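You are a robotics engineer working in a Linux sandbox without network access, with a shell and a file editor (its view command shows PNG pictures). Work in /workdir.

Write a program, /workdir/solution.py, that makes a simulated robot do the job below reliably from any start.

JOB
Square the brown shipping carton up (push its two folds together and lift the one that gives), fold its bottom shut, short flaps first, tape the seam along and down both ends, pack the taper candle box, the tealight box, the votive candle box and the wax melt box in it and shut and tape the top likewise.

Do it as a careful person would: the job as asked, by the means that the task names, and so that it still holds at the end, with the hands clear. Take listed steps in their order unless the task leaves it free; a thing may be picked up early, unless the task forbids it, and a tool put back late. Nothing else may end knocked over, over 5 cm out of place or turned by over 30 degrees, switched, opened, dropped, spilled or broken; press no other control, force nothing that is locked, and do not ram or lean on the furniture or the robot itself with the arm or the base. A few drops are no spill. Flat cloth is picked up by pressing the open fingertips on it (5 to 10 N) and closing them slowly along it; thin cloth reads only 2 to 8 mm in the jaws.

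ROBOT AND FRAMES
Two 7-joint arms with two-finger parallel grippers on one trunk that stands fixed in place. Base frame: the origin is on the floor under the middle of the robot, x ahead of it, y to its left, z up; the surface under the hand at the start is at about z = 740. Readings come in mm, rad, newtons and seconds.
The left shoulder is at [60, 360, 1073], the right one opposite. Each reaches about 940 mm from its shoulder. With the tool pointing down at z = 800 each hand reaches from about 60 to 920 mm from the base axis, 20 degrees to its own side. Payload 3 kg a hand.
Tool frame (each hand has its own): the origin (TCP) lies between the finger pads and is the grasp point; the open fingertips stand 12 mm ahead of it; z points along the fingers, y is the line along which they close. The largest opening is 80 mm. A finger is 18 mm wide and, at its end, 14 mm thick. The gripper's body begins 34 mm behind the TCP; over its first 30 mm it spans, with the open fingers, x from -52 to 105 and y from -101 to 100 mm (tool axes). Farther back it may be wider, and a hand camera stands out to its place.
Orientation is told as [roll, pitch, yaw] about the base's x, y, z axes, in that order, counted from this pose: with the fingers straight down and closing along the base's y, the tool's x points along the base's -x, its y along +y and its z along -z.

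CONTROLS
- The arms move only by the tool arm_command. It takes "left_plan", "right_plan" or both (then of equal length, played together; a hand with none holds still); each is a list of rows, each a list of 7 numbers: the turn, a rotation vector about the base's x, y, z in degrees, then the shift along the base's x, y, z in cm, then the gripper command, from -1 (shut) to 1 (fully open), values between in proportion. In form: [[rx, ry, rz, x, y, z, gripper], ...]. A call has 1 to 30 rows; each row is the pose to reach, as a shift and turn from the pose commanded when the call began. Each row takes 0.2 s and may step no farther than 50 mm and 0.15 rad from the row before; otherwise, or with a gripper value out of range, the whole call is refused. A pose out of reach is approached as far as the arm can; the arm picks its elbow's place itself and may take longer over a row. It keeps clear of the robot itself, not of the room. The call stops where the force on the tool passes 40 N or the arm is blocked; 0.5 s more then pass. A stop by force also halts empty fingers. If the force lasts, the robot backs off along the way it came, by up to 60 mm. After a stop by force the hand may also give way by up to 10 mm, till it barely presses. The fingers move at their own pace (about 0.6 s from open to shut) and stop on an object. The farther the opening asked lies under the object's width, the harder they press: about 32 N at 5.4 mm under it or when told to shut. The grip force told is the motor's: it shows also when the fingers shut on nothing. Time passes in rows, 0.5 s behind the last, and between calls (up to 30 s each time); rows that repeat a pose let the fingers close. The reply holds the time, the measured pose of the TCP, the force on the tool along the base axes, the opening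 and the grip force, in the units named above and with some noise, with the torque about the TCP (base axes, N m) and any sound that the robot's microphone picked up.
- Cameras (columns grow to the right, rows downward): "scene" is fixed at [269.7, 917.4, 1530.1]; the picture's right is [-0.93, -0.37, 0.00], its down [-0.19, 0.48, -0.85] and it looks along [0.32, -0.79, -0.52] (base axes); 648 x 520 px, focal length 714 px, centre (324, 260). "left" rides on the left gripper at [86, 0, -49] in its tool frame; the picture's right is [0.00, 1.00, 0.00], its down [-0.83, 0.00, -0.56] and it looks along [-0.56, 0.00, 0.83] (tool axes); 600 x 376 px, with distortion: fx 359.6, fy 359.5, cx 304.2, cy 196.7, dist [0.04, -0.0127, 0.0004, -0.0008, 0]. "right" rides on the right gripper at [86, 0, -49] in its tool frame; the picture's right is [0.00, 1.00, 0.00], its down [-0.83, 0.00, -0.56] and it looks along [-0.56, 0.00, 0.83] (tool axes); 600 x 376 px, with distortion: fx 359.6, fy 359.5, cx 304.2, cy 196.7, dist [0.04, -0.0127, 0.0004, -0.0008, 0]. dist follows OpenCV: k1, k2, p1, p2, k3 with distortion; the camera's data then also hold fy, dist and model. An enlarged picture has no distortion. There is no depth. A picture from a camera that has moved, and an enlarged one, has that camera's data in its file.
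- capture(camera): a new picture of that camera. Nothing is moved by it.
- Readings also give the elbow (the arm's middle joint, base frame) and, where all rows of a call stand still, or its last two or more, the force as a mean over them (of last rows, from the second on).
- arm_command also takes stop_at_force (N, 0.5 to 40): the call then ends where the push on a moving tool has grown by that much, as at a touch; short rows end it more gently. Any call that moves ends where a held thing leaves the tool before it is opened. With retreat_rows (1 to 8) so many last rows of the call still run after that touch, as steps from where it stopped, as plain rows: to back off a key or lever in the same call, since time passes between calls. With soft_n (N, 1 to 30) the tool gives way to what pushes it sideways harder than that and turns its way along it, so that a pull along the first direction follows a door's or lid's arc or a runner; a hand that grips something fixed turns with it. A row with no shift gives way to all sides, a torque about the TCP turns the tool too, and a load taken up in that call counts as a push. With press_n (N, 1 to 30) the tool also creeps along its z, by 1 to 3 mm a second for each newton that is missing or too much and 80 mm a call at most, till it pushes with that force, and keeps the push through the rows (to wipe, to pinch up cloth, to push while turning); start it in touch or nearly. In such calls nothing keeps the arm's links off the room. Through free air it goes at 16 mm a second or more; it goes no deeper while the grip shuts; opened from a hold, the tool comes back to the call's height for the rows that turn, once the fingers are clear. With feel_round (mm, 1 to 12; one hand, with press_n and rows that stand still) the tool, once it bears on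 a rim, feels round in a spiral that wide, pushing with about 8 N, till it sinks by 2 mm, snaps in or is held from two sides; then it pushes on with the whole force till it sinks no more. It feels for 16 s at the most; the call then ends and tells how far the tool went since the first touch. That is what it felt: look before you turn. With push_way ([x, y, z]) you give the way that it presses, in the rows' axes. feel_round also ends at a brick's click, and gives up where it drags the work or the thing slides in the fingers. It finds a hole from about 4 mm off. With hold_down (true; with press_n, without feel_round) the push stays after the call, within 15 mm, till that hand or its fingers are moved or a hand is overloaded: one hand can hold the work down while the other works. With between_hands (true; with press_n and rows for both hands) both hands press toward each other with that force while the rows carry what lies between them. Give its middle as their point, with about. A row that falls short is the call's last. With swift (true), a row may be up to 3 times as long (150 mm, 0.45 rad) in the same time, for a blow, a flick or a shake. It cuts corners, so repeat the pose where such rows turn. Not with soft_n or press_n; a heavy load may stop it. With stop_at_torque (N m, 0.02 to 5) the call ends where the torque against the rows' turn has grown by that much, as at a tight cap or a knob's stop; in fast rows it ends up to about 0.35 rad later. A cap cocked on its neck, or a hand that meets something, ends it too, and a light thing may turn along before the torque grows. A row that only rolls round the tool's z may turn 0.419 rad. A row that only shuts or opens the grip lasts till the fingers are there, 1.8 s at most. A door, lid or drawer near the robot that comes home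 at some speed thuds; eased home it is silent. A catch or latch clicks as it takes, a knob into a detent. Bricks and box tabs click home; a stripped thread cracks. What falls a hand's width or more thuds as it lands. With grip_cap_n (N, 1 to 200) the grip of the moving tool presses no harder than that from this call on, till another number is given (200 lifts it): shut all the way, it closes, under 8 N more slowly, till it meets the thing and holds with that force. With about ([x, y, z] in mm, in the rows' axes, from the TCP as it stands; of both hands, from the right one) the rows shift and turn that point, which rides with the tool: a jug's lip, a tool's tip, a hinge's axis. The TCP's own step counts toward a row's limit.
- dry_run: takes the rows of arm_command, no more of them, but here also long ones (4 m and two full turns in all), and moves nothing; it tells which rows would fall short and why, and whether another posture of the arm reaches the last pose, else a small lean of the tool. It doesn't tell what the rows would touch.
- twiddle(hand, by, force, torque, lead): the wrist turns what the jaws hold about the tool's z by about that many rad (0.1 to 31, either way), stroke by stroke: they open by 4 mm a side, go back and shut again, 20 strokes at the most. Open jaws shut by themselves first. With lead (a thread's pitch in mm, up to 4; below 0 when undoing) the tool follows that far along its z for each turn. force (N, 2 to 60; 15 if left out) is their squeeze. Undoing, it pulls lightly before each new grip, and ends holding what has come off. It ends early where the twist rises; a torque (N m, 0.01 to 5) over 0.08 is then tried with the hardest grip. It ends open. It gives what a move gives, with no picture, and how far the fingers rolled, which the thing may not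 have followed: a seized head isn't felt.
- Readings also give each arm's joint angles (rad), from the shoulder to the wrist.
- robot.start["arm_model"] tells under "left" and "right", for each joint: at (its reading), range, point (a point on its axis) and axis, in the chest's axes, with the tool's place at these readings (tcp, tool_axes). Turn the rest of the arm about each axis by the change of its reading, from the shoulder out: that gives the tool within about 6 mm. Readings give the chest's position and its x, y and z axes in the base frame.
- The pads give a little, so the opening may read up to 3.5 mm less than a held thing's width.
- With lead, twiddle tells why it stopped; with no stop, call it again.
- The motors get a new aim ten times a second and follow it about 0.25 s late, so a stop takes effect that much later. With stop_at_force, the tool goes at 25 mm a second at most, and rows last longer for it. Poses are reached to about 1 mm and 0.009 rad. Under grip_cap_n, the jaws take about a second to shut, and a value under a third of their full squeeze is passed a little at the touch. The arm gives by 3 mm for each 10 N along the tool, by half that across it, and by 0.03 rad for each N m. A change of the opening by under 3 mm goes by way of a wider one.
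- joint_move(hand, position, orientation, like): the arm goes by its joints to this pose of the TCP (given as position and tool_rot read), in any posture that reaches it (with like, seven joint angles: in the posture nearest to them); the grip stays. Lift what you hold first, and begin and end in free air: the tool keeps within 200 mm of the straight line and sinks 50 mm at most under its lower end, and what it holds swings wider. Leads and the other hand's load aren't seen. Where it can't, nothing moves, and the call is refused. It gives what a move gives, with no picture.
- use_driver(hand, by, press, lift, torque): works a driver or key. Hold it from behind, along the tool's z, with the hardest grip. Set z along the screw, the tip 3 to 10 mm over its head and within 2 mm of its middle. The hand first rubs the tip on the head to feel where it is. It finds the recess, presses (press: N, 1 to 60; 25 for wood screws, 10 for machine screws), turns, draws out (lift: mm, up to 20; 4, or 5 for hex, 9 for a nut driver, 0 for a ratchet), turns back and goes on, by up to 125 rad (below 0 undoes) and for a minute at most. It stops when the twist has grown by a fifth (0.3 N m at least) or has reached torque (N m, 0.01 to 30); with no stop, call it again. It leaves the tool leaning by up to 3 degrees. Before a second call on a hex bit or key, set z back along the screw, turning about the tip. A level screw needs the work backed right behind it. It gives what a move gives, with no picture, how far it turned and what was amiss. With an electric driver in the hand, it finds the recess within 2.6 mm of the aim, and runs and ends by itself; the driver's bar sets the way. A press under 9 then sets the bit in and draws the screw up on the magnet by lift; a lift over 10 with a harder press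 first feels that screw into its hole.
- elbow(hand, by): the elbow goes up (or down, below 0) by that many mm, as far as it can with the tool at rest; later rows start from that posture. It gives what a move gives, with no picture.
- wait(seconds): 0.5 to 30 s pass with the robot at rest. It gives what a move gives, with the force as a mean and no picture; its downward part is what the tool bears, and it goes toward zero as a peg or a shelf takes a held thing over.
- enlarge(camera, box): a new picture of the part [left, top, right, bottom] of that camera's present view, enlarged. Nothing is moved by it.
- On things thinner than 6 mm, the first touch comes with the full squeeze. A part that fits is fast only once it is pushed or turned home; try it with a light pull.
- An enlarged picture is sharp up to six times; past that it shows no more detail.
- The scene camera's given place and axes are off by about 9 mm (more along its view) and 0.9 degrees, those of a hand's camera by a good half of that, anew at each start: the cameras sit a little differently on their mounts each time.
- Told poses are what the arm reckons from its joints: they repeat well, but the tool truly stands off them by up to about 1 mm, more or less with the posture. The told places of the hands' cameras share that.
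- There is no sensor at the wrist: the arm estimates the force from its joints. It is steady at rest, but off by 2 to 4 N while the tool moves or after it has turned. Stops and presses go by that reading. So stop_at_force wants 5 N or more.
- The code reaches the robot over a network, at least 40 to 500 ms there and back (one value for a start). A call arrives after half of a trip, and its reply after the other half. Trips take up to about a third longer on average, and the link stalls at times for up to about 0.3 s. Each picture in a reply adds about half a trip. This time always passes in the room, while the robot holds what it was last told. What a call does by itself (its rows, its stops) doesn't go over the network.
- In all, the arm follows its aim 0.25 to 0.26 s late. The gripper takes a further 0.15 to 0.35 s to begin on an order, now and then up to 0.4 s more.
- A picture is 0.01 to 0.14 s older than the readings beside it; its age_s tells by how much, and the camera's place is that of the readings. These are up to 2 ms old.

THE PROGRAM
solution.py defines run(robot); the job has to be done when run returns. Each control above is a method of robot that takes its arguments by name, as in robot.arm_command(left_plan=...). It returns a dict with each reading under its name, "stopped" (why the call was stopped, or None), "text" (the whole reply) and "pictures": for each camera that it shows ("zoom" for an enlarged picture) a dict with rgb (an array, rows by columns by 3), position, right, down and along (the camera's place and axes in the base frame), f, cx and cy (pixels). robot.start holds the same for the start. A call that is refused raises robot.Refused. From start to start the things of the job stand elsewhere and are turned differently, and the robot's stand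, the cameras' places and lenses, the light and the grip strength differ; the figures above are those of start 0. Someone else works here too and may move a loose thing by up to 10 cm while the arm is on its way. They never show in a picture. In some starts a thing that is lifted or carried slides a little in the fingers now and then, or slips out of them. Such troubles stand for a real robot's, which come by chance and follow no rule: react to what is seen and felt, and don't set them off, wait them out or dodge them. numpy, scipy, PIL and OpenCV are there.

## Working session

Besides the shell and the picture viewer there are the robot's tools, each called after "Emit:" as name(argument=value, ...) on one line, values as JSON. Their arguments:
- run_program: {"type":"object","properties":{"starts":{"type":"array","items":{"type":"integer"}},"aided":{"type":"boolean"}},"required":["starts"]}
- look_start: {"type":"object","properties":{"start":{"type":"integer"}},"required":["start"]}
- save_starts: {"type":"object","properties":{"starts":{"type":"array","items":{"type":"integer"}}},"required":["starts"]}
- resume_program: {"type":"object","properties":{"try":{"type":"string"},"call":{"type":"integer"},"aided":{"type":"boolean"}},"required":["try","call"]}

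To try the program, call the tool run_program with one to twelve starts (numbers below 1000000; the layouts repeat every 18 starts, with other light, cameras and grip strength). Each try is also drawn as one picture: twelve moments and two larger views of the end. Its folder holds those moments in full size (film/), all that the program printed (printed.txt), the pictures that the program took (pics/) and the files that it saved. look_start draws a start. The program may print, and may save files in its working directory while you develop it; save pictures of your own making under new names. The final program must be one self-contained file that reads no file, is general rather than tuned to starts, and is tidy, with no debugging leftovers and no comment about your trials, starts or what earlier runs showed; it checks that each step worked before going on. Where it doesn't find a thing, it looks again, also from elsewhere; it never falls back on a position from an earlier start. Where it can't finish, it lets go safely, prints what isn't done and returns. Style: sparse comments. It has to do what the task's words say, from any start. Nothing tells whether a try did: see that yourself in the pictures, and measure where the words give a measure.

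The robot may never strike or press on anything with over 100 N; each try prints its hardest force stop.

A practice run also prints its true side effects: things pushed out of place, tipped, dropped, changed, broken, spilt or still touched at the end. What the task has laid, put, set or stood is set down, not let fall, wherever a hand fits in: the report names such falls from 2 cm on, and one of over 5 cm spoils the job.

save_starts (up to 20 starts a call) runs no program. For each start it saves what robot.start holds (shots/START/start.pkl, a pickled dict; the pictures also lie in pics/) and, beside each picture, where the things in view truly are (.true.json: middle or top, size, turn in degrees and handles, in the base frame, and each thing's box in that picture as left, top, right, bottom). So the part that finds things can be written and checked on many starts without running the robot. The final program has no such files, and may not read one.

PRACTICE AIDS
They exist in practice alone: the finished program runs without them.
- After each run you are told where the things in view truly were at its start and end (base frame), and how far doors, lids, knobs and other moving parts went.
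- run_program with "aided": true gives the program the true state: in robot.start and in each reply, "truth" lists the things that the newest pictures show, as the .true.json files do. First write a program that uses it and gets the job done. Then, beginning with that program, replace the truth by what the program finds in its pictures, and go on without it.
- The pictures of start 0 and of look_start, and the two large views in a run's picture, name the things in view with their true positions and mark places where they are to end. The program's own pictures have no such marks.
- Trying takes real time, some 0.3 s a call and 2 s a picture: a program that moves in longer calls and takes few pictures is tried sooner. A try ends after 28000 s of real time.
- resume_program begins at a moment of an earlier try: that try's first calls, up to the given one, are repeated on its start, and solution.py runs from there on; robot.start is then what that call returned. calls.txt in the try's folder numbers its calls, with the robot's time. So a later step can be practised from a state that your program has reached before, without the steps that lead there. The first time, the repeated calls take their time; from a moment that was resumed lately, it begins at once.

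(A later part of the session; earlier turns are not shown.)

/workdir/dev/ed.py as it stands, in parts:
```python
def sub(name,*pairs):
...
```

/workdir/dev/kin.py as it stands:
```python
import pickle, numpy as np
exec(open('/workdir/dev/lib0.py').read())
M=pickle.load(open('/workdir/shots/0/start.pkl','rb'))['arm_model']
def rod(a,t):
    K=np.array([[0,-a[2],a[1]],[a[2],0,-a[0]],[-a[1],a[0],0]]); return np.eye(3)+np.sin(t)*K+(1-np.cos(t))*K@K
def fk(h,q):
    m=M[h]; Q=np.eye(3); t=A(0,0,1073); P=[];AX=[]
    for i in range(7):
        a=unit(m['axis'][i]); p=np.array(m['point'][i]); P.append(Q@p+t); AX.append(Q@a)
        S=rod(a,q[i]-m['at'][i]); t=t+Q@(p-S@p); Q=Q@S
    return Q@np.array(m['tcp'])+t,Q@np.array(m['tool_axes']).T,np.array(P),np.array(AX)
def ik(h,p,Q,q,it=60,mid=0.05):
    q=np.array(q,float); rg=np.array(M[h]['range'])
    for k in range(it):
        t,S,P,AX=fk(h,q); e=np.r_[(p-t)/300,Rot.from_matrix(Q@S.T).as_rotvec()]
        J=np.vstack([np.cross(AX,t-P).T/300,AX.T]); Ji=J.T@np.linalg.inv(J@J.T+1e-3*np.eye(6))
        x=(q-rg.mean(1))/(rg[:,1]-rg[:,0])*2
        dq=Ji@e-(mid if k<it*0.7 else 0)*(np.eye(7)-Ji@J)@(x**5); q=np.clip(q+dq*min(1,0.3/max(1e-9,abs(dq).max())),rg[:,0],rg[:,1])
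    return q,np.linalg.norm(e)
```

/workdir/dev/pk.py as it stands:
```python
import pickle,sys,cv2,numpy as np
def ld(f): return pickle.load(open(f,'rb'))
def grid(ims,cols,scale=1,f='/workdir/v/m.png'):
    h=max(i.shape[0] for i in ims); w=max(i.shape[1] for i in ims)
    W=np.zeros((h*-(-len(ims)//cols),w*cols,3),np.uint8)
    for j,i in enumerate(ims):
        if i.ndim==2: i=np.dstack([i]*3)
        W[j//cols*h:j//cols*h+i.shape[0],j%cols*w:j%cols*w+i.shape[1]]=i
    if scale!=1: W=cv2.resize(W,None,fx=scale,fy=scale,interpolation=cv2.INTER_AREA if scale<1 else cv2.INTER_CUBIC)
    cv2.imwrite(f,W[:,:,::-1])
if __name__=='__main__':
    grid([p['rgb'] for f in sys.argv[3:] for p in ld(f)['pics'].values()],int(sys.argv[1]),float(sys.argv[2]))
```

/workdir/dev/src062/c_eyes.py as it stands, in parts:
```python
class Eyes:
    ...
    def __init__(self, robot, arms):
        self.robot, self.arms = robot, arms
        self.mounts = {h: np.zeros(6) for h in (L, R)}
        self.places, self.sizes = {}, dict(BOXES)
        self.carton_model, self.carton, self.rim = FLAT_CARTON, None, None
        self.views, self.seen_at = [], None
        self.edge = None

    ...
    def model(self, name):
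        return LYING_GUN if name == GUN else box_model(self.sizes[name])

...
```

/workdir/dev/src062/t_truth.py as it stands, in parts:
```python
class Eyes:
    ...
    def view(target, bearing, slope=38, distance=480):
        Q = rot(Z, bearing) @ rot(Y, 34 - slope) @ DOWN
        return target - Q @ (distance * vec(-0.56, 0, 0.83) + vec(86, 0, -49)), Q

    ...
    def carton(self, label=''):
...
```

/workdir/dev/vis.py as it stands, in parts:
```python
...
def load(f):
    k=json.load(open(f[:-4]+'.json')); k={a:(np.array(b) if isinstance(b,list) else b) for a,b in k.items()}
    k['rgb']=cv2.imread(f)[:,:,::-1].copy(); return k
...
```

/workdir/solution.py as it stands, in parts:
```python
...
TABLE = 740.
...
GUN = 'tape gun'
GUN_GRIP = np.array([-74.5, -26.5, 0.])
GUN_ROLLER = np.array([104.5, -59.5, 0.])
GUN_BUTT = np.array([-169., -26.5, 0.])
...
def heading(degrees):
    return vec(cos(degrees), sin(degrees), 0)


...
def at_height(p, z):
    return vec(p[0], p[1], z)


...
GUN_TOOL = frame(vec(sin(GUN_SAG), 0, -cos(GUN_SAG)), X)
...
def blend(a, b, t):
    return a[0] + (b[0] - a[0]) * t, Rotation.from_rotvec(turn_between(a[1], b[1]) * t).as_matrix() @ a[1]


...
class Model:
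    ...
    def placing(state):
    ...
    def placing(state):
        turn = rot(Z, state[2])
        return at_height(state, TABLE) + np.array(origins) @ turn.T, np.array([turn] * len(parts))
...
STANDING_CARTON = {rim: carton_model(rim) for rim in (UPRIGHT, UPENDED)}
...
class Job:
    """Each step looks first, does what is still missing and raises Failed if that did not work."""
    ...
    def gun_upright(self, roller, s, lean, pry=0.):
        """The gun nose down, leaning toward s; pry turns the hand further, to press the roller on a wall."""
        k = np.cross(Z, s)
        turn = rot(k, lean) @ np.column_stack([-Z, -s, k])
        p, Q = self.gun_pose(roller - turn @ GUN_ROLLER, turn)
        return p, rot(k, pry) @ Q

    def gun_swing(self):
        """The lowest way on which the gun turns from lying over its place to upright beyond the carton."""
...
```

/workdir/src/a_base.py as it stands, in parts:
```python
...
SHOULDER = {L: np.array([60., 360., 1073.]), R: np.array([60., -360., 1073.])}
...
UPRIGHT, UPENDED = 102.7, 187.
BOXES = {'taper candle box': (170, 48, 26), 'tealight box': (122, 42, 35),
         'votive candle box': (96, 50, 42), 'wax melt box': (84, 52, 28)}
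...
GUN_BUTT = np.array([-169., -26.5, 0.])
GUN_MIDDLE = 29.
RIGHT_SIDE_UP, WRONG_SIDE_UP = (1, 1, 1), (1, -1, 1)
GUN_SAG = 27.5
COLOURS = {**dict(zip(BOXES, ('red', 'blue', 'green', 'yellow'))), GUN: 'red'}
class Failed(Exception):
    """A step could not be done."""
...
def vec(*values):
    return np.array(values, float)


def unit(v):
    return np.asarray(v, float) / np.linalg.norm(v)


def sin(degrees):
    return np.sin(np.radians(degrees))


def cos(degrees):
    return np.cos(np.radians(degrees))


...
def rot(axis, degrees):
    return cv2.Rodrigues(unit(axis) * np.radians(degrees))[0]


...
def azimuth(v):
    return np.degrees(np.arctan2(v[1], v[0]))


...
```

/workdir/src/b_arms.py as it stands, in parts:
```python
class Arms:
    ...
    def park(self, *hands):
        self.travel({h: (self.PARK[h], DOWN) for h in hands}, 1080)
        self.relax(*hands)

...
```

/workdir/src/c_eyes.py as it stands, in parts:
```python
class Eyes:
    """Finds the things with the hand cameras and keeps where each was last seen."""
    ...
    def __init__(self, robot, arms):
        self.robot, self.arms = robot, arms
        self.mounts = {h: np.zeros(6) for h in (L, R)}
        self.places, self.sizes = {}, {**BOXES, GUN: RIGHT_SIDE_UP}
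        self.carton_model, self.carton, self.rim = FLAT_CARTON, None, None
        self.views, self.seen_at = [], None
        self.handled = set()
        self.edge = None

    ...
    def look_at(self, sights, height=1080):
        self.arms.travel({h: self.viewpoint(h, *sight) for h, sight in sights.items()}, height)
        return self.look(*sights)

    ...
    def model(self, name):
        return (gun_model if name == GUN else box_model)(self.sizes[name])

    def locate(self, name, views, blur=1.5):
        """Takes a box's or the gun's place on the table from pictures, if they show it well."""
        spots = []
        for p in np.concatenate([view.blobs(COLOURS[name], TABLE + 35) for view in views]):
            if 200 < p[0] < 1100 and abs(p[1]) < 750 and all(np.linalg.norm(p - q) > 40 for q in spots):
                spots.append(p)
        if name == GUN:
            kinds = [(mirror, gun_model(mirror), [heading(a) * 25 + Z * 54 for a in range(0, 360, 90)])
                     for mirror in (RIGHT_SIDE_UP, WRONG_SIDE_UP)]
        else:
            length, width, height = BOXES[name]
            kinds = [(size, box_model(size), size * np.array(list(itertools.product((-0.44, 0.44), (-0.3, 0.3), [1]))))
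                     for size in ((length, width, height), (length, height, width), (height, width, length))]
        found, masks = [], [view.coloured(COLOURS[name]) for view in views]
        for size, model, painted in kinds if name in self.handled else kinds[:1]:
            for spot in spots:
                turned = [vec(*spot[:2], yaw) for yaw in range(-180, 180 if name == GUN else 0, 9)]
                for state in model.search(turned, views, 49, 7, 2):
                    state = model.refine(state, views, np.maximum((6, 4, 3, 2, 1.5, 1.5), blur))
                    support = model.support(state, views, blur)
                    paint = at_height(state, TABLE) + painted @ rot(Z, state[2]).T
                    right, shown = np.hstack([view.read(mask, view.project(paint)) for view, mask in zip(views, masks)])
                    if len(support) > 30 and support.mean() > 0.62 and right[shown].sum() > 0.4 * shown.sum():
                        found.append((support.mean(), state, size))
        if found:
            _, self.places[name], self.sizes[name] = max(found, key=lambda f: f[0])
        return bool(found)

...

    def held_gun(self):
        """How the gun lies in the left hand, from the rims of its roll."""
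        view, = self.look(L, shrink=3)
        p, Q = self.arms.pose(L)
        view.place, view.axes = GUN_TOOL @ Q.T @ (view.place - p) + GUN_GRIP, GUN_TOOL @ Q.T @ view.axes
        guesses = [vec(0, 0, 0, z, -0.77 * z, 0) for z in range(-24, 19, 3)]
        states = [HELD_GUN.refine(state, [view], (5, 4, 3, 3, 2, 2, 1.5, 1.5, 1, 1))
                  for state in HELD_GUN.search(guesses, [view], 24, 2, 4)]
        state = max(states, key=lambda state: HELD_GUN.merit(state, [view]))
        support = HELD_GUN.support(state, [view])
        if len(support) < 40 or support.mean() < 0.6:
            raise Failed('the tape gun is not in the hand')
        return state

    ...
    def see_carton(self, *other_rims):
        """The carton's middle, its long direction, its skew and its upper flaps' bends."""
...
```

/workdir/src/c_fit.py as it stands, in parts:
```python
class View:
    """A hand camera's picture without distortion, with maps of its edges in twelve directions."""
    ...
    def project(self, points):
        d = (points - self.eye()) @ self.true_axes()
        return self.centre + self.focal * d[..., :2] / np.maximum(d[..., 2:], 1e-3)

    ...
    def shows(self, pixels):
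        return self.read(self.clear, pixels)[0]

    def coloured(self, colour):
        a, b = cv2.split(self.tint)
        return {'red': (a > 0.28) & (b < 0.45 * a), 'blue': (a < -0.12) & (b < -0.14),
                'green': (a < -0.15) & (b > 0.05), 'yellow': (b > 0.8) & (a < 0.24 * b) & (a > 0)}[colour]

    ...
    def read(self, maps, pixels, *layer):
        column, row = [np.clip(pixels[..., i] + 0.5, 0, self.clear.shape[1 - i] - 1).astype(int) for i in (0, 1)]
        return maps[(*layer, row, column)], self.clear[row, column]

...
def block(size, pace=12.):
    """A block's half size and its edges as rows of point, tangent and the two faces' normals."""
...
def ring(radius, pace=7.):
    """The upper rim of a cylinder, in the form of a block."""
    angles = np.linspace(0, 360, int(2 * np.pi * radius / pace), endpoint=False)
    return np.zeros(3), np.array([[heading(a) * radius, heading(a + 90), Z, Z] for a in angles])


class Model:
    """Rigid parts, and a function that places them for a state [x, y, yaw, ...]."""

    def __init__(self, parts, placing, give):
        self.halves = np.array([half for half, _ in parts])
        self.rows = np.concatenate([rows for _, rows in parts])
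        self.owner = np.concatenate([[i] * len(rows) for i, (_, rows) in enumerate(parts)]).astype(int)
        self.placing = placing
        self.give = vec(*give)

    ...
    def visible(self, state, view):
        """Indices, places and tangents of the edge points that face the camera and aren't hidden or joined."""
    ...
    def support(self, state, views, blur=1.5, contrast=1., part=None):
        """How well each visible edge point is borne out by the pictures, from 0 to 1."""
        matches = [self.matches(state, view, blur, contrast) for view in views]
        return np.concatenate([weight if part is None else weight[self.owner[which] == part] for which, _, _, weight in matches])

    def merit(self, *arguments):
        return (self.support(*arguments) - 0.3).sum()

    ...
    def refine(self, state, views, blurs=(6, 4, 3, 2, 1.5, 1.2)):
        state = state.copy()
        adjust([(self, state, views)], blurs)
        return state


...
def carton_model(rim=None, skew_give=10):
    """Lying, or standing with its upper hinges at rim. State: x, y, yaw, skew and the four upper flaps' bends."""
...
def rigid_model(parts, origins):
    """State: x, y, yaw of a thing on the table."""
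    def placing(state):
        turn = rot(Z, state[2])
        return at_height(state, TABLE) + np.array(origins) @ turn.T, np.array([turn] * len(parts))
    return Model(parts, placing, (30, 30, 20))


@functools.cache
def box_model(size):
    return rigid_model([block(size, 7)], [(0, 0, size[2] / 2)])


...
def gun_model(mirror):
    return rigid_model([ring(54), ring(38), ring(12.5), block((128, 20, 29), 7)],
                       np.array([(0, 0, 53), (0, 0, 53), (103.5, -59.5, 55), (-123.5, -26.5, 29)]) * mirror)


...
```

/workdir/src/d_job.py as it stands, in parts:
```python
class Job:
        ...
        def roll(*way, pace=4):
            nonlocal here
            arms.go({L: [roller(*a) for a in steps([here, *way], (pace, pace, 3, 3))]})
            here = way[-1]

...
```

```bash
cd /workdir && ./lg 063 6 178 196 l; sed -n 178,197p runs/063_start6/calls.txt | cut -c1-200; python3 dev/pk.py 3 0.8 runs/063_start6/look_161_see_carton.pkl runs/063_start6/look_170_find.pkl runs/063_start6/look_185_held_gun.pkl runs/063_start6/look_195_confirm.pkl; python3 - <<'E'
import pickle,glob
for f in sorted(glob.glob('/workdir/runs/063_start6/look_*.pkl')):
    d=pickle.load(open(f,'rb'))
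    if 150<d['count']<310:
        t=d['truth']; print(f[-24:], {k:(v['centre'],v['yaw']) for k,v in t.items() if k=='C'})
E
```

```text
178 l [656 288 799] [0 0.48 1.84] [4 2.2 -13.1] [-0.13 0.59 0.21 2.05 0.79 0.49 1.17] [303 374 1291] 21.9
181 l [692 184 1092] [-0.83 -0.08 0.24] [-0.1 4.3 -8] [-0.2 0.19 0.36 1.94 0.95 0.86 -0.25] [199 359 1369] 21.9
182 l [329 -33 1195] [-0.08 -1.09 -1.17] [-4.3 3 -5.3] [0.09 -0.86 0.73 2.62 1.73 0.77 -1.45] [-144 324 1326] 21.9
183 l [305 -42 1196] [-0.01 -1.09 -1.23] [-3.2 3.5 -5.5] [0.12 -0.92 0.77 2.64 1.75 0.74 -1.42] [-162 330 1311] 21.9
186 l [300 -43 1126] [-0 -1.09 -1.24] [-5.1 4 -3] [0.12 -0.87 0.89 2.71 1.99 0.69 -1.63] [-154 321 1316] 21.9
178 340.2 s arm_command
179 341.3 s wait
180 341.3 s capture
181 348.2 s arm_command
182 354.8 s arm_command
183 355.7 s arm_command
184 356.8 s wait
185 356.8 s capture
186 358.6 s arm_command
187 360.0 s arm_command
188 361.3 s arm_command
189 362.7 s arm_command
190 364.1 s arm_command
191 365.5 s arm_command
192 366.9 s arm_command
193 368.2 s arm_command
194 369.3 s wait
195 369.4 s capture
196 370.3 s arm_command
197 371.7 s arm_command
rt6/look_153_confirm.pkl {'C': ([462.0, 103.0, 876.0], -160.0)}
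/look_161_see_carton.pkl {'C': ([457.0, 106.0, 876.0], -160.0)}
start6/look_170_find.pkl {'C': ([457.0, 106.0, 876.0], -160.0)}
rt6/look_173_confirm.pkl {'C': ([457.0, 106.0, 876.0], -160.0)}
t6/look_177_held_gun.pkl {'C': ([457.0, 106.0, 876.0], -160.0)}
t6/look_180_held_gun.pkl {'C': ([457.0, 106.0, 876.0], -160.0)}
t6/look_185_held_gun.pkl {'C': ([435.0, 91.0, 876.0], -159.0)}
rt6/look_195_confirm.pkl {'C': ([435.0, 91.0, 876.0], -159.0)}
t6/look_208_held_gun.pkl {'C': ([435.0, 91.0, 876.0], -159.0)}
/look_225_see_carton.pkl {'C': ([435.0, 91.0, 876.0], -159.0)}
start6/look_234_find.pkl {'C': ([435.0, 91.0, 876.0], -159.0)}
rt6/look_237_confirm.pkl {'C': ([435.0, 91.0, 876.0], -159.0)}
t6/look_241_held_gun.pkl {'C': ([435.0, 91.0, 876.0], -159.0)}
t6/look_244_held_gun.pkl {'C': ([435.0, 91.0, 876.0], -159.0)}
t6/look_248_held_gun.pkl {'C': ([428.0, 87.0, 876.0], -158.0)}
rt6/look_258_confirm.pkl {'C': ([428.0, 87.0, 876.0], -158.0)}
t6/look_263_held_gun.pkl {'C': ([431.0, 86.0, 876.0], -159.0)}
t6/look_268_held_gun.pkl {'C': ([432.0, 85.0, 876.0], -159.0)}
t6/look_277_held_gun.pkl {'C': ([432.0, 87.0, 876.0], -159.0)}
t6/look_293_held_gun.pkl {'C': ([432.0, 86.0, 876.0], -159.0)}
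/look_306_see_carton.pkl {'C': ([432.0, 86.0, 876.0], -159.0)}
```

View /workdir/v/m.png

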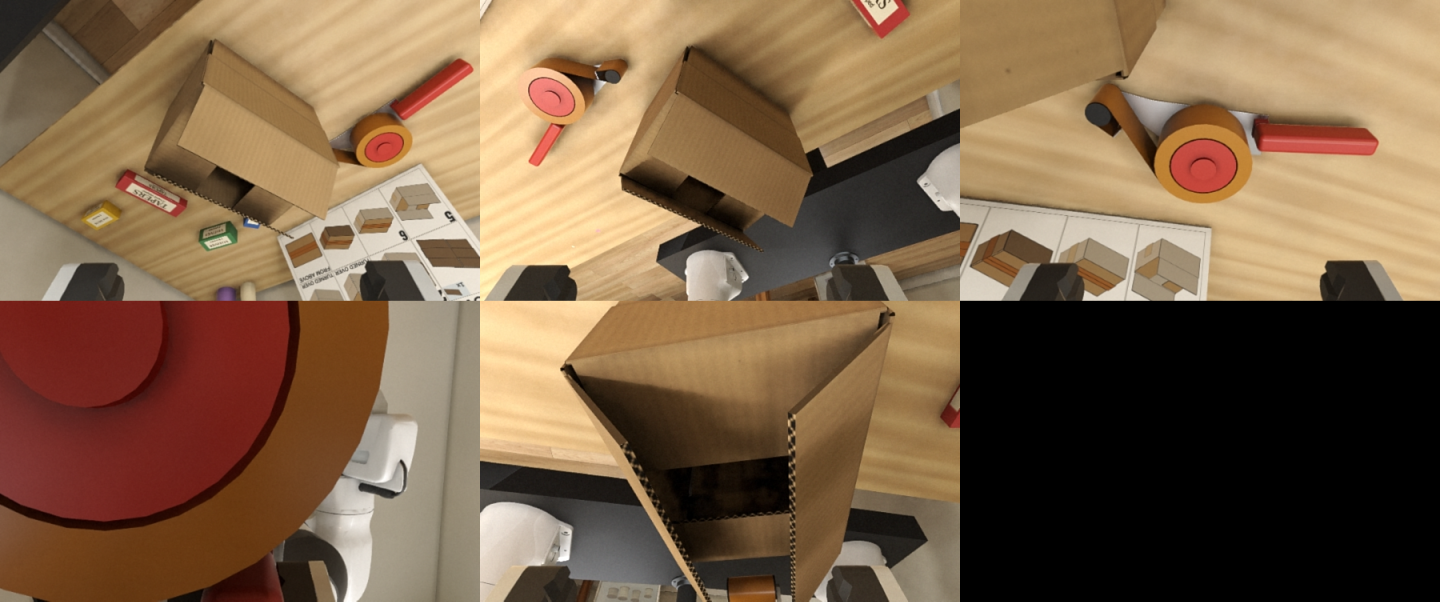

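```bash
cd /workdir && python3 - <<'E'
import pickle,glob,sys
sys.path.insert(0,'dev')
from pk import *
ims=[]
for s,lo,hi in ((13,211,249),(15,183,221),(17,189,229),(9,230,278),(9,661,698),(6,720,758),(2,701,750),(5,211,228)):
    fs=[f for f in sorted(glob.glob(f'runs/063_start{s}/look_*.pkl')) if lo<=ld(f)['count']<=hi]
    best=[]
    for f in fs:
        d=ld(f); t=d['truth'].get('tape gun')
        if not t: continue
        for h,p in d['pics'].items():
            if h=='scene': continue
            A=np.column_stack([p[k] for k in('right','down','along')]); q=(np.array(t['centre'])-p['position'])@A
            u,v=p['cx']+p['f']*q[0]/q[2],p['cy']+p['f']*q[1]/q[2]
            if 80<u<520 and 50<v<330: best.append((q[2],p['rgb'],t))
    best.sort(key=lambda b:b[0])
    print(s,len(best),best and best[0][2])
    ims+=[b[1] for b in best[:2]]+[np.zeros((376,600,3),np.uint8)]*(2-len(best[:2]))
grid(ims,4,0.8)
E
```

```text
13 0 []
15 3 {'name': 'red tape gun', 'centre': [618.0, 426.0, 786.0], 'size': [307.0, 125.0, 58.0], 'yaw': -117.0, 'tilt': 90, 'foot_top_z': [706.0, 865.0], 'handles': [[660.0, 507.0, 758.0]]}
17 4 {'name': 'red tape gun', 'centre': [574.0, 120.0, 789.0], 'size': [307.0, 125.0, 58.0], 'yaw': 3.0, 'tilt': 90, 'foot_top_z': [676.0, 903.0], 'handles': [[481.0, 115.0, 772.0]]}
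9 0 []
9 4 {'name': 'red tape gun', 'centre': [674.0, -99.0, 789.0], 'size': [307.0, 125.0, 58.0], 'yaw': 93.0, 'tilt': 90, 'foot_top_z': [676.0, 903.0], 'handles': [[679.0, -192.0, 772.0]]}
6 7 {'name': 'red tape gun', 'centre': [664.0, 54.0, 810.0], 'size': [307.0, 125.0, 58.0], 'yaw': 8.0, 'tilt': 37, 'foot_top_z': [694.0, 927.0], 'handles': [[587.0, 27.0, 859.0]]}
2 6 {'name': 'red tape gun', 'centre': [283.0, 167.0, 1030.0], 'size': [307.0, 125.0, 58.0], 'yaw': 145.0, 'tilt': 63, 'foot_top_z': [880.0, 1181.0], 'handles': [[327.0, 157.0, 1114.0]]}
5 1 {'name': 'red tape gun', 'centre': [862.0, 110.0, 769.0], 'size': [307.0, 125.0, 58.0], 'yaw': 148.0, 'tilt': 0, 'foot_top_z': [740.0, 798.0], 'handles': [[950.0, 75.0, 769.0]]}
```

View /workdir/v/m.png

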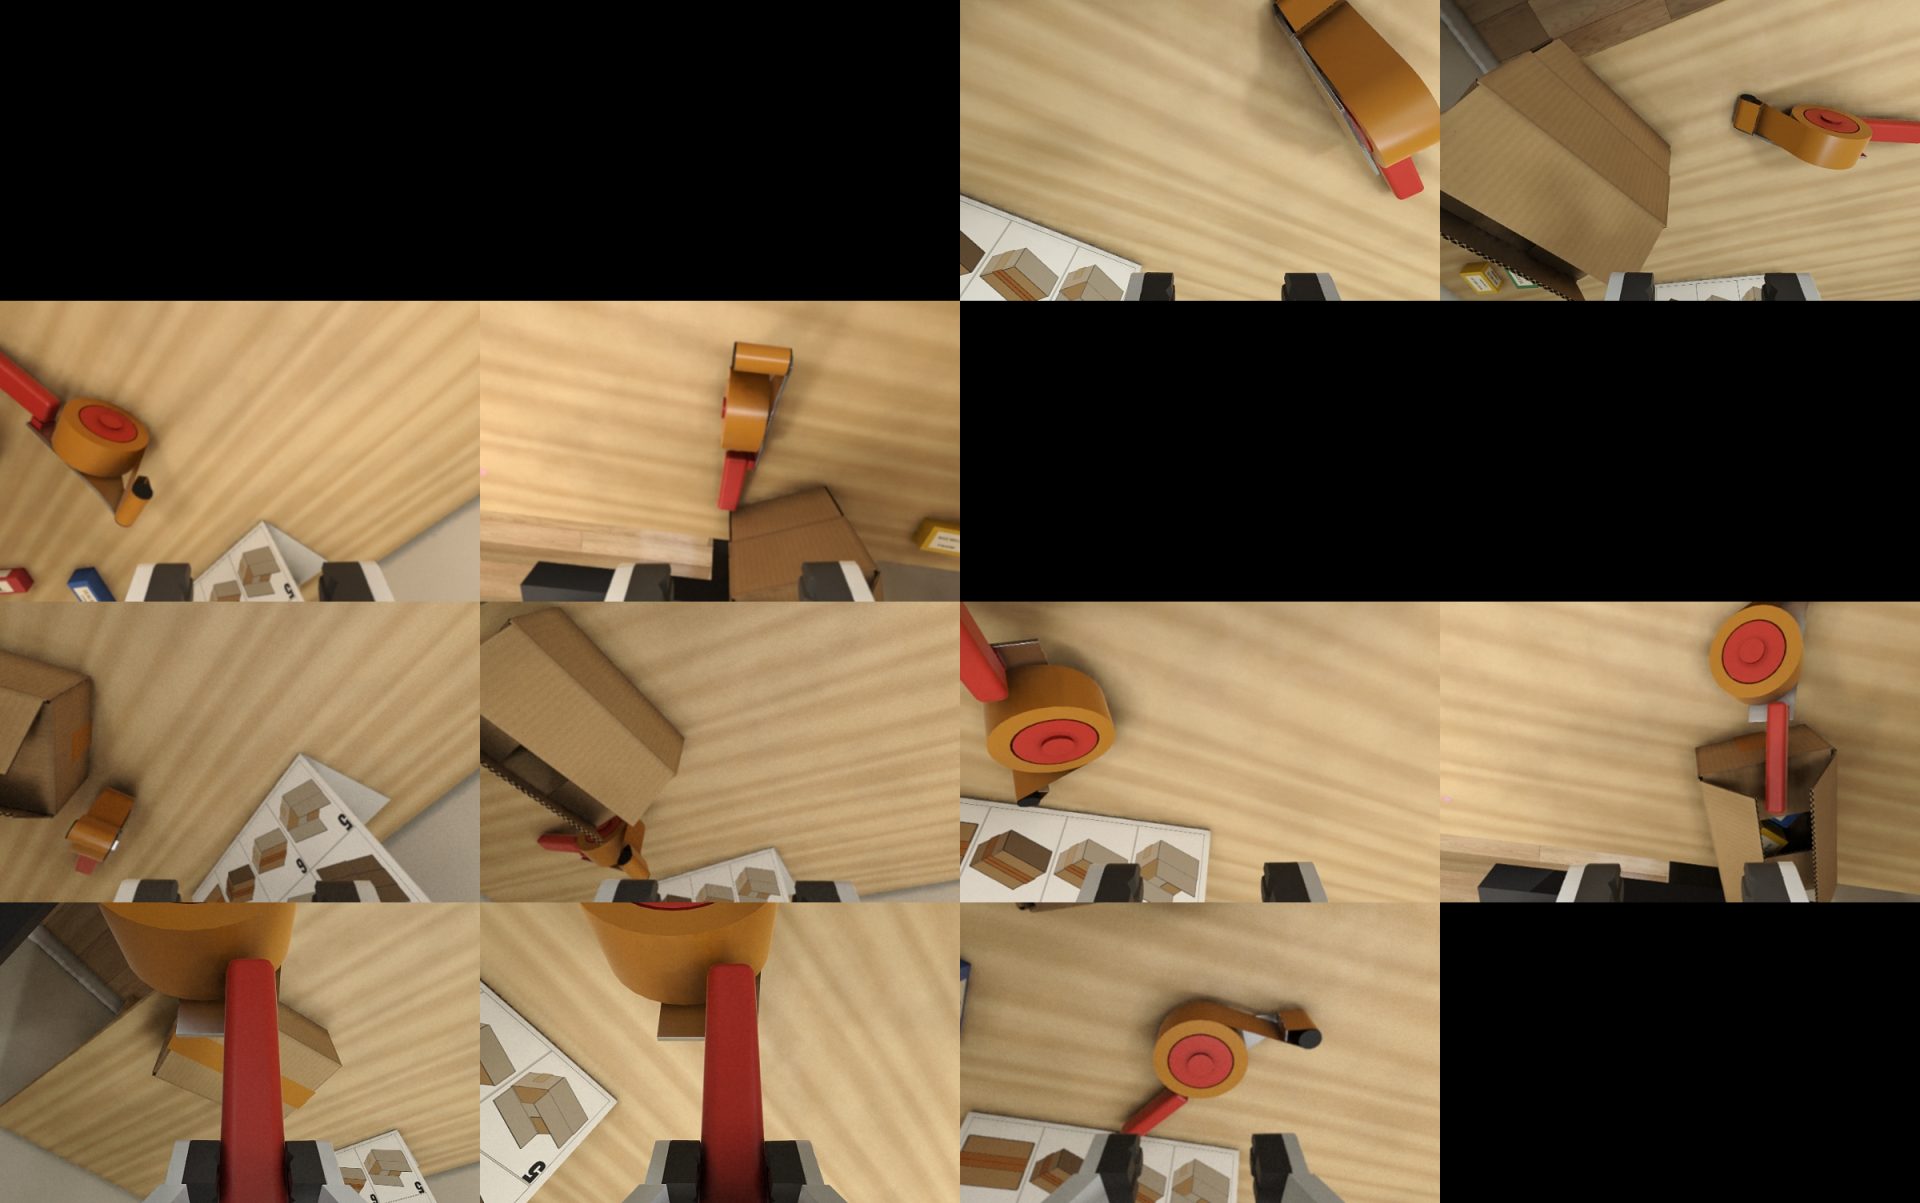

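```bash
cd /workdir && ./mk final && cat dev/sw.py | head -60; cat dev/ed.py; cat > dev/sw2.py <<'E'
import sys,pickle,glob,types; sys.path.insert(0,'/workdir')
from solution import *
np.set_printoptions(precision=0,suppress=True,linewidth=200)
def job_from(f):
    d=pickle.load(open(f,'rb')); st=pickle.load(open(sorted(glob.glob('/workdir/shots/*/start.pkl'))[0],'rb'))
    j=Job(types.SimpleNamespace(start=st)); vars(j.eyes).update(d['eyes']); j.arms.wall=d['eyes']['wall']; return j,d
if __name__=='__main__':
  for f in sys.argv[1:]:
    j,d=job_from(f); j.gun_home=j.eyes.places[GUN]; e=j.eyes; m=STANDING_CARTON[e.rim]; o,T=m.placing(e.carton)
    s=heading(e.carton[2]); c=at_height(e.carton,TABLE+e.rim)
    way=j.gun_swing()+[j.gun_upright(c+s*170+Z*85,s,30),j.gun_upright(c-s*160+Z*90,s,0)]
    way=[blend(a,b,t) for a,b in zip(way,way[1:]) for t in np.linspace(0,1,2+int(np.linalg.norm(a[0]-b[0])/20))[1:]]
    parts={'roll':np.array([heading(a)*54+Z*z for a in range(0,360,10) for z in(-28,0,28)]),'roller':np.array([GUN_ROLLER+heading(a)*13+Z*z for a in range(0,360,30) for z in(-29,0,29)]),'butt':np.array([GUN_BUTT-X*18])}
    parts={k:(v-GUN_GRIP)@GUN_TOOL for k,v in parts.items()}
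    parts['hand']=np.array([(x,y,z) for x in(-24,24) for y in(-104,-60,60,104) for z in(-30,-95)]+[(109,y,-35) for y in (-20,20)])
    print(f)
    for k,v in parts.items():
        out=[]
        for p,Q in way:
            loc=np.abs(((p+v@Q.T)-o[:,None])@T)-m.halves[:,None]
            out.append(np.linalg.norm(np.maximum(loc,0),axis=2).min())
        print(k,int(min(out)),np.argmin(out),len(out),end='; ')
    print(np.array([p[2] for p,_ in way[::4]]))
E
python3 dev/sw2.py runs/063_start6/look_180_held_gun.pkl runs/063_start6/look_244_held_gun.pkl runs/063_start6/look_349_held_gun.pkl
```

```text
import glob,pickle,types,sys
K={}; exec(open('/workdir/dev/kin.py').read(),K)
exec(''.join(open(f'/workdir/src/{n}.py').read() for n in ('a_base','b_arms','c_fit','c_eyes','d_job')))
np.set_printoptions(precision=2,suppress=True,linewidth=200)
rg=np.array(K['M'][L]['range'])
def follow(way,q):
    qs=[];es=[]
    for p,Q in way: q,e=K['ik'](L,p,Q,q,25,0.02); qs.append(q); es.append(e)
    qs=np.array(qs); m=np.minimum(qs-rg[:,0],rg[:,1]-qs).min(0)
    return f'err {max(es):.3f} margin {m.min():.2f} j{m.argmin()+1} q6min {qs[:,5].min():.2f} q4min {qs[:,3].min():.2f} dq {abs(np.diff(qs,axis=0)).max():.2f}'
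for d in sorted(glob.glob('/workdir/runs/06[012]*')):
    for f in sorted(glob.glob(d+'/look_*held_gun.pkl'))[:1]:
        s=pickle.load(open(f,'rb')); J=Job.__new__(Job); J.arms=Arms.__new__(Arms); J.arms.wall=-600; J.eyes=Eyes(None,None); vars(J.eyes).update(s['eyes']); J.eyes.sizes[GUN]=RIGHT_SIDE_UP
        J.gun_hold=None; J.gun_home=J.eyes.places[GUN]; way=J.gun_swing()
        print(d[-11:],J.eyes.edge,J.gun_home.round(),[round(p[2]) for p,_ in way[::4]],round(max(np.linalg.norm(a[0]-b[0]) for a,b in zip(way,way[1:]))),follow(way,[0.39,0.9,-0.21,1.57,1,0.72,1.25]))
for edge in (240,445):
  for camera in (1,-1):
        spot = vec(edge + 270, 450, -100)
        nose, length = heading(spot[2]), GUN_ROLLER[0] + 12.5 - GUN_BUTT[0]
        butt = at_height(spot, TABLE + 1) + rot(Z, spot[2]) @ GUN_BUTT
        Q = leaning(-nose, 25, nose * camera)
        arc = [(butt + nose * (length * (1 - cos(a)) + a) + Z * (length * sin(a) + GUN_MIDDLE * cos(a)), Q) for a in range(90, -1, -3)]
        print(edge,camera,arc[0][0],arc[-1][0],follow(arc,[.3,.3,0,1.8,.5*camera,1,1.4*camera]))
def sub(name,*pairs):
    f=f'/workdir/src/{name}.py' if '/' not in name else name; s=open(f).read()
    for a,b in zip(pairs[::2],pairs[1::2]):
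        if isinstance(a,tuple):
            i=s.index(a[0]); j=s.index(a[1],i) if a[1] else len(s); s=s[:i]+b+s[j:]
        else:
            assert s.count(a)==1,(s.count(a),a); s=s.replace(a,b)
    open(f,'w').write(s)
runs/063_start6/look_180_held_gun.pkl
roll 37 16 57; roller 0 7 57; butt 263 0 57; hand 114 39 57; [ 962.  989. 1007. 1031. 1059. 1092. 1125. 1140. 1159. 1185. 1187. 1189. 1191. 1194. 1196.]
runs/063_start6/look_244_held_gun.pkl
roll 53 23 63; roller 0 18 63; butt 281 0 63; hand 115 45 63; [ 814.  889.  964.  996. 1014. 1042. 1075. 1109. 1132. 1145. 1184. 1186. 1188. 1190. 1193. 1195.]
runs/063_start6/look_349_held_gun.pkl
roll 88 16 63; roller 33 16 63; butt 287 0 63; hand 126 2 63; [ 814.  891.  962.  991. 1014. 1042. 1075. 1109. 1132. 1145. 1184. 1186. 1188. 1190. 1193. 1195.]
```

```bash
cd /workdir && cp -r src dev/src063
python3 - <<'E'
exec(open('/workdir/dev/ed.py').read())
sub('a_base',"RIGHT_SIDE_UP, WRONG_SIDE_UP = (1, 1, 1), (1, -1, 1)\n","")
sub('c_fit','''class Model:
''','''def cylinder(radius, height, pace=7.):
    """A cylinder's core and both its rims, in the form of a block."""
    rows = [[point + up * height / 2, tangent, unit(point), up] for point, tangent, _, _ in ring(radius, pace)[1] for up in (Z, -Z)]
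    return vec(0.68 * radius, 0.68 * radius, height / 2 - 1), np.array(rows)


class Model:
''',
("@functools.cache\ndef gun_model",None),'''def gun_axes(state):
    return rot(Z, state[2]) @ rot(Y, state[4]) @ rot(X, state[5])


def free_model(parts, origins, give):
    """State: x, y, yaw, z, pitch, roll."""
    def placing(state):
        return state[[0, 1, 3]] + np.array(origins) @ gun_axes(state).T, np.array([gun_axes(state)] * len(parts))
    return Model(parts, placing, give)


FLAT_CARTON, LYING_CARTON = carton_model(skew_give=0), carton_model()
STANDING_CARTON = {rim: carton_model(rim) for rim in (UPRIGHT, UPENDED)}
LYING_GUN = rigid_model([ring(54), ring(38), ring(12.5), block((128, 20, 29), 7)],
                        [(0, 0, 53), (0, 0, 53), (103.5, -59.5, 55), (-123.5, -26.5, 29)])
FALLEN_GUN = free_model([cylinder(54, 48), ring(38), cylinder(12.5, 52), block((128, 20, 29), 7)],
                        [(0, 0, 0), (0, 0, 24), (103.5, -59.5, 0), (-123.5, -26.5, 0)], (30, 30, 20, 30, 20, 20))
HELD_GUN = free_model([ring(radius, 2) for radius in (54, 38, 36, 14)], np.outer((24, 24, 25, 28.5), Z), (9, 9, 0, 9, 9, 3))
''')
sub('c_eyes',"{}, {**BOXES, GUN: RIGHT_SIDE_UP}","{}, dict(BOXES)",
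"return (gun_model if name == GUN else box_model)(self.sizes[name])","return LYING_GUN if name == GUN else box_model(self.sizes[name])",
'''            kinds = [(mirror, gun_model(mirror), [heading(a) * 25 + Z * 54 for a in range(0, 360, 90)])
                     for mirror in (RIGHT_SIDE_UP, WRONG_SIDE_UP)]
''','''            kinds = [(GUN_BULK, LYING_GUN, [heading(a) * 25 + Z * 54 for a in range(0, 360, 90)])]
''',
'''    def held_gun(self):
        """How the gun lies in the left hand, from the rims of its roll."""
''','''    def fit_fallen_gun(self, views):
        """Seeks the red handle in space, then turns the rest of the gun about it."""
        corner, pace = vec(self.edge - 80, -520, TABLE), 8
        grid = corner + pace * np.moveaxis(np.indices((110, 165, 50)), 0, -1)
        seen = np.array([view.read(view.coloured('red'), view.project(grid)) for view in views])
        redness = (seen[:, 0] & seen[:, 1]).sum(0) / (seen[:, 1].sum(0) + 1.)
        butts = grid.reshape(-1, 3)[np.argsort(-redness, None)[:1500]]
        slants = list(itertools.product(range(-180, 180, 8), range(-80, 81, 8)))
        ways = np.array([heading(yaw) * cos(pitch) - Z * sin(pitch) for yaw, pitch in slants])

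        def red_at(*distances):
            points = butts[:, None, None] + ways[:, None] * vec(*distances)[:, None]
            return map_coordinates(redness, np.moveaxis(points - corner, -1, 0) / pace, order=0).mean(2)

        score, states = red_at(0, 20, 40, 60, 80, 100) - 0.3 * red_at(-35, 125), []
        for _ in range(8):
            i, j = np.unravel_index(score.argmax(), score.shape)
            score[np.ix_(np.linalg.norm(butts - butts[i], axis=1) < 45, ways @ ways[j] > 0.8)] = -1
            rolled = [vec(0, 0, slants[j][0], 0, slants[j][1], roll) for roll in range(-180, 180, 15)]
            for state in rolled:
                state[[0, 1, 3]] = butts[i] - gun_axes(state) @ GUN_BUTT
            states += sorted(rolled, key=lambda state: FALLEN_GUN.merit(state, views, 6, 3))[-3:]
        for count, blurs in ((24, (8, 8, 6, 5)), (4, (4, 3, 2, 1.5, 1.5))):
            states = sorted((FALLEN_GUN.refine(state, views, blurs) for state in states[:count]),
                            key=lambda state: -FALLEN_GUN.merit(state, views, blurs[-1], 2))
        return states[0]

    def fallen_gun(self):
        """The middle of the gun's roll and the gun's axes, however it lies."""
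        self.see_carton()
        views = self.views + [view for sights in self.SURVEY for view in self.look_at(sights)]
        self.arms.park(R)
        views += self.look_at({L: (vec(650, 480, TABLE), 0, 30, 520)}) + self.look_at({L: (vec(650, 450, TABLE), 80, 35, 520)})
        state = self.fit_fallen_gun(views)
        middle = state[[0, 1, 3]] - gun_axes(state)[:, 0] * 45
        for turn in (45, -45):
            views += self.look_at({L: (middle, azimuth(middle - SHOULDER[L]) + turn, 25, 380)})
        state = self.fit_fallen_gun(views)
        if FALLEN_GUN.support(state, views).mean() < 0.5:
            raise Failed('the tape gun was not found')
        self.places[GUN] = state[:3]
        return state[[0, 1, 3]], gun_axes(state)

    def held_gun(self):
        """How the gun lies in the left hand, off its place in a true grip, from the rims of its roll."""
''')
sub('a_base',"GUN_MIDDLE = 29.\n","GUN_MIDDLE, GUN_BULK = 29., (240, 150, 58)\n")
E
cat > dev/tg.py <<'E'
import sys,pickle,glob,time,types
from multiprocessing import Pool
exec(''.join(open(f'/workdir/src/{n}.py').read() for n in ('a_base','b_arms','c_fit','c_eyes')))
cv2.setNumThreads(1)
np.set_printoptions(precision=0,suppress=True,linewidth=200)
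sys.path.insert(0,'/workdir/dev'); from pk import ld,grid
def one(a):
    r,s,lo,hi=a
    ds=[d for d in map(ld,sorted(glob.glob(f'/workdir/runs/{r}_start{s}/look_*.pkl'))) if lo<=d['count']<=hi]
    e=Eyes(None,None); vars(e).update(ds[0]['eyes'])
    views=[View(p,e.mounts[h],d['widths'][h]) for d in ds for h,p in d['pics'].items() if h!='scene']
    t=[d['truth']['tape gun'] for d in ds if 'tape gun' in d['truth']]
    t0=time.time(); st=e.fit_fallen_gun(views); T=gun_axes(st); sup=FALLEN_GUN.support(st,views)
    return (s,len(views),st,f'{sup.mean():.2f}',len(sup),round(time.time()-t0),*((st[[0,1,3]]-T@vec(36.5,9.6,0)-t[-1]['centre'],t[-1]['yaw'],t[-1]['tilt']) if t else ()))
if __name__=='__main__':
    for r in Pool(4).map(one,[('063',*a) for a in ((13,211,249),(15,183,221),(17,189,229),(9,661,698),(6,720,758),(5,211,228),(7,210,228),(2,230,249),(2,796,807))]): print(*r)
E
nproc; OMP_NUM_THREADS=1 python3 dev/tg.py
```

```text
2
13 9 [ 720. -413.  -68.  716.   33.  148.] 0.49 441 8 [-209. -340.  -35.] 124.0 176
15 9 [ 603.  413. -122.  781.  -23.  -85.] 0.38 1041 9 [  4.  19. -10.] -117.0 90
17 9 [611. 124.   4. 795. -22. -92.] 0.70 1136 9 [-0.  1.  1.] 3.0 90
9 9 [670. -62.  94. 792. -21. -89.] 0.62 572 8 [-1. -0. -1.] 93.0 90
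6 9 [695.  65.   8. 793.  25. -30.] 0.64 1204 5 [ 2. -2.  3.] 8.0 37
5 3 [845.  60. -46. 925. -69. 157.] 0.30 265 5 [-17. -37. 120.] 148.0 0
7 3 [825. 155. -92. 763.  -1. -38.] 0.41 477 4 [ 19. -92.  -1.] -128.0 0
2 3 [677. 253. -94. 768.  -0.  -0.] 0.83 551 4 [ 1.  2. -1.] -94.0 0
2 3 [846. 147.  84. 787. -13.  -0.] 0.49 346 2 [-1.  6. 10.] 77.0 0
```

```bash
cd /workdir && cat > dev/tg2.py <<'E'
exec(open('/workdir/dev/tg.py').read().split('def one')[0])
ims=[]
for r,s,lo,hi,pitch,roll in (('063',15,183,221,-6,90),('063',7,210,228,0,0),('063',5,211,228,0,0),('063',2,796,807,0,0),('063',13,211,249,0,180)):
    ds=[d for d in map(ld,sorted(glob.glob(f'/workdir/runs/{r}_start{s}/look_*.pkl'))) if lo<=d['count']<=hi]
    e=Eyes(None,None); vars(e).update(ds[0]['eyes'])
    views=[View(p,e.mounts[h],d['widths'][h]) for d in ds for h,p in d['pics'].items() if h!='scene']
    t=[d['truth']['tape gun'] for d in ds if 'tape gun' in d['truth']][-1]
    st=vec(0,0,t['yaw'],0,pitch,roll); st[[0,1,3]]=t['centre']+gun_axes(st)@vec(36.5,9.6,0)
    s2=FALLEN_GUN.refine(st,views); print(s,st,s2,FALLEN_GUN.support(s2,views).mean(),[round(FALLEN_GUN.merit(s2,views,b,2)) for b in (5,1.5)],'butt',st[[0,1,3]]+gun_axes(st)@GUN_BUTT)
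    k=0
    for v in views:
        _,p,_=FALLEN_GUN.visible(s2,v); px=v.project(p); ok=v.shows(px)
        if ok.sum()>40 and k<3:
            im=v.rgb.copy(); im[v.coloured('red')]=(255,0,255); k+=1
            for u in px[ok]: cv2.circle(im,tuple(int(x) for x in u),1,(0,255,0),-1)
            ims.append(im)
grid(ims,4,0.75)
E
OMP_NUM_THREADS=1 python3 dev/tg2.py
```

```text
15 [ 602.  395. -117.  799.   -6.   90.] [ 601.  396. -118.  799.   -7.   90.] 0.7566479766101466 [566, 447] butt [677. 542. 755.]
7 [ 785.  249. -128.  769.    0.    0.] [ 785.  249. -128.  768.   -0.    0.] 0.8336138103079759 [254, 216] butt [868. 399. 769.]
5 [826. 121. 148. 769.   0.   0.] [826. 122. 148. 769.  -0.   1.] 0.6910973040569144 [202, 156] butt [983.  54. 769.]
2 [852. 142.  77. 769.   0.   0.] [853. 144.  77. 769.  -0.  -0.] 0.8662683533550499 [214, 185] butt [840. -29. 769.]
13 [912.  -3. 124. 767.   0. 180.] [911.  -3. 124. 769.  -3. 178.] 0.5744062283042307 [170, 110] butt [ 984. -158.  767.]
```

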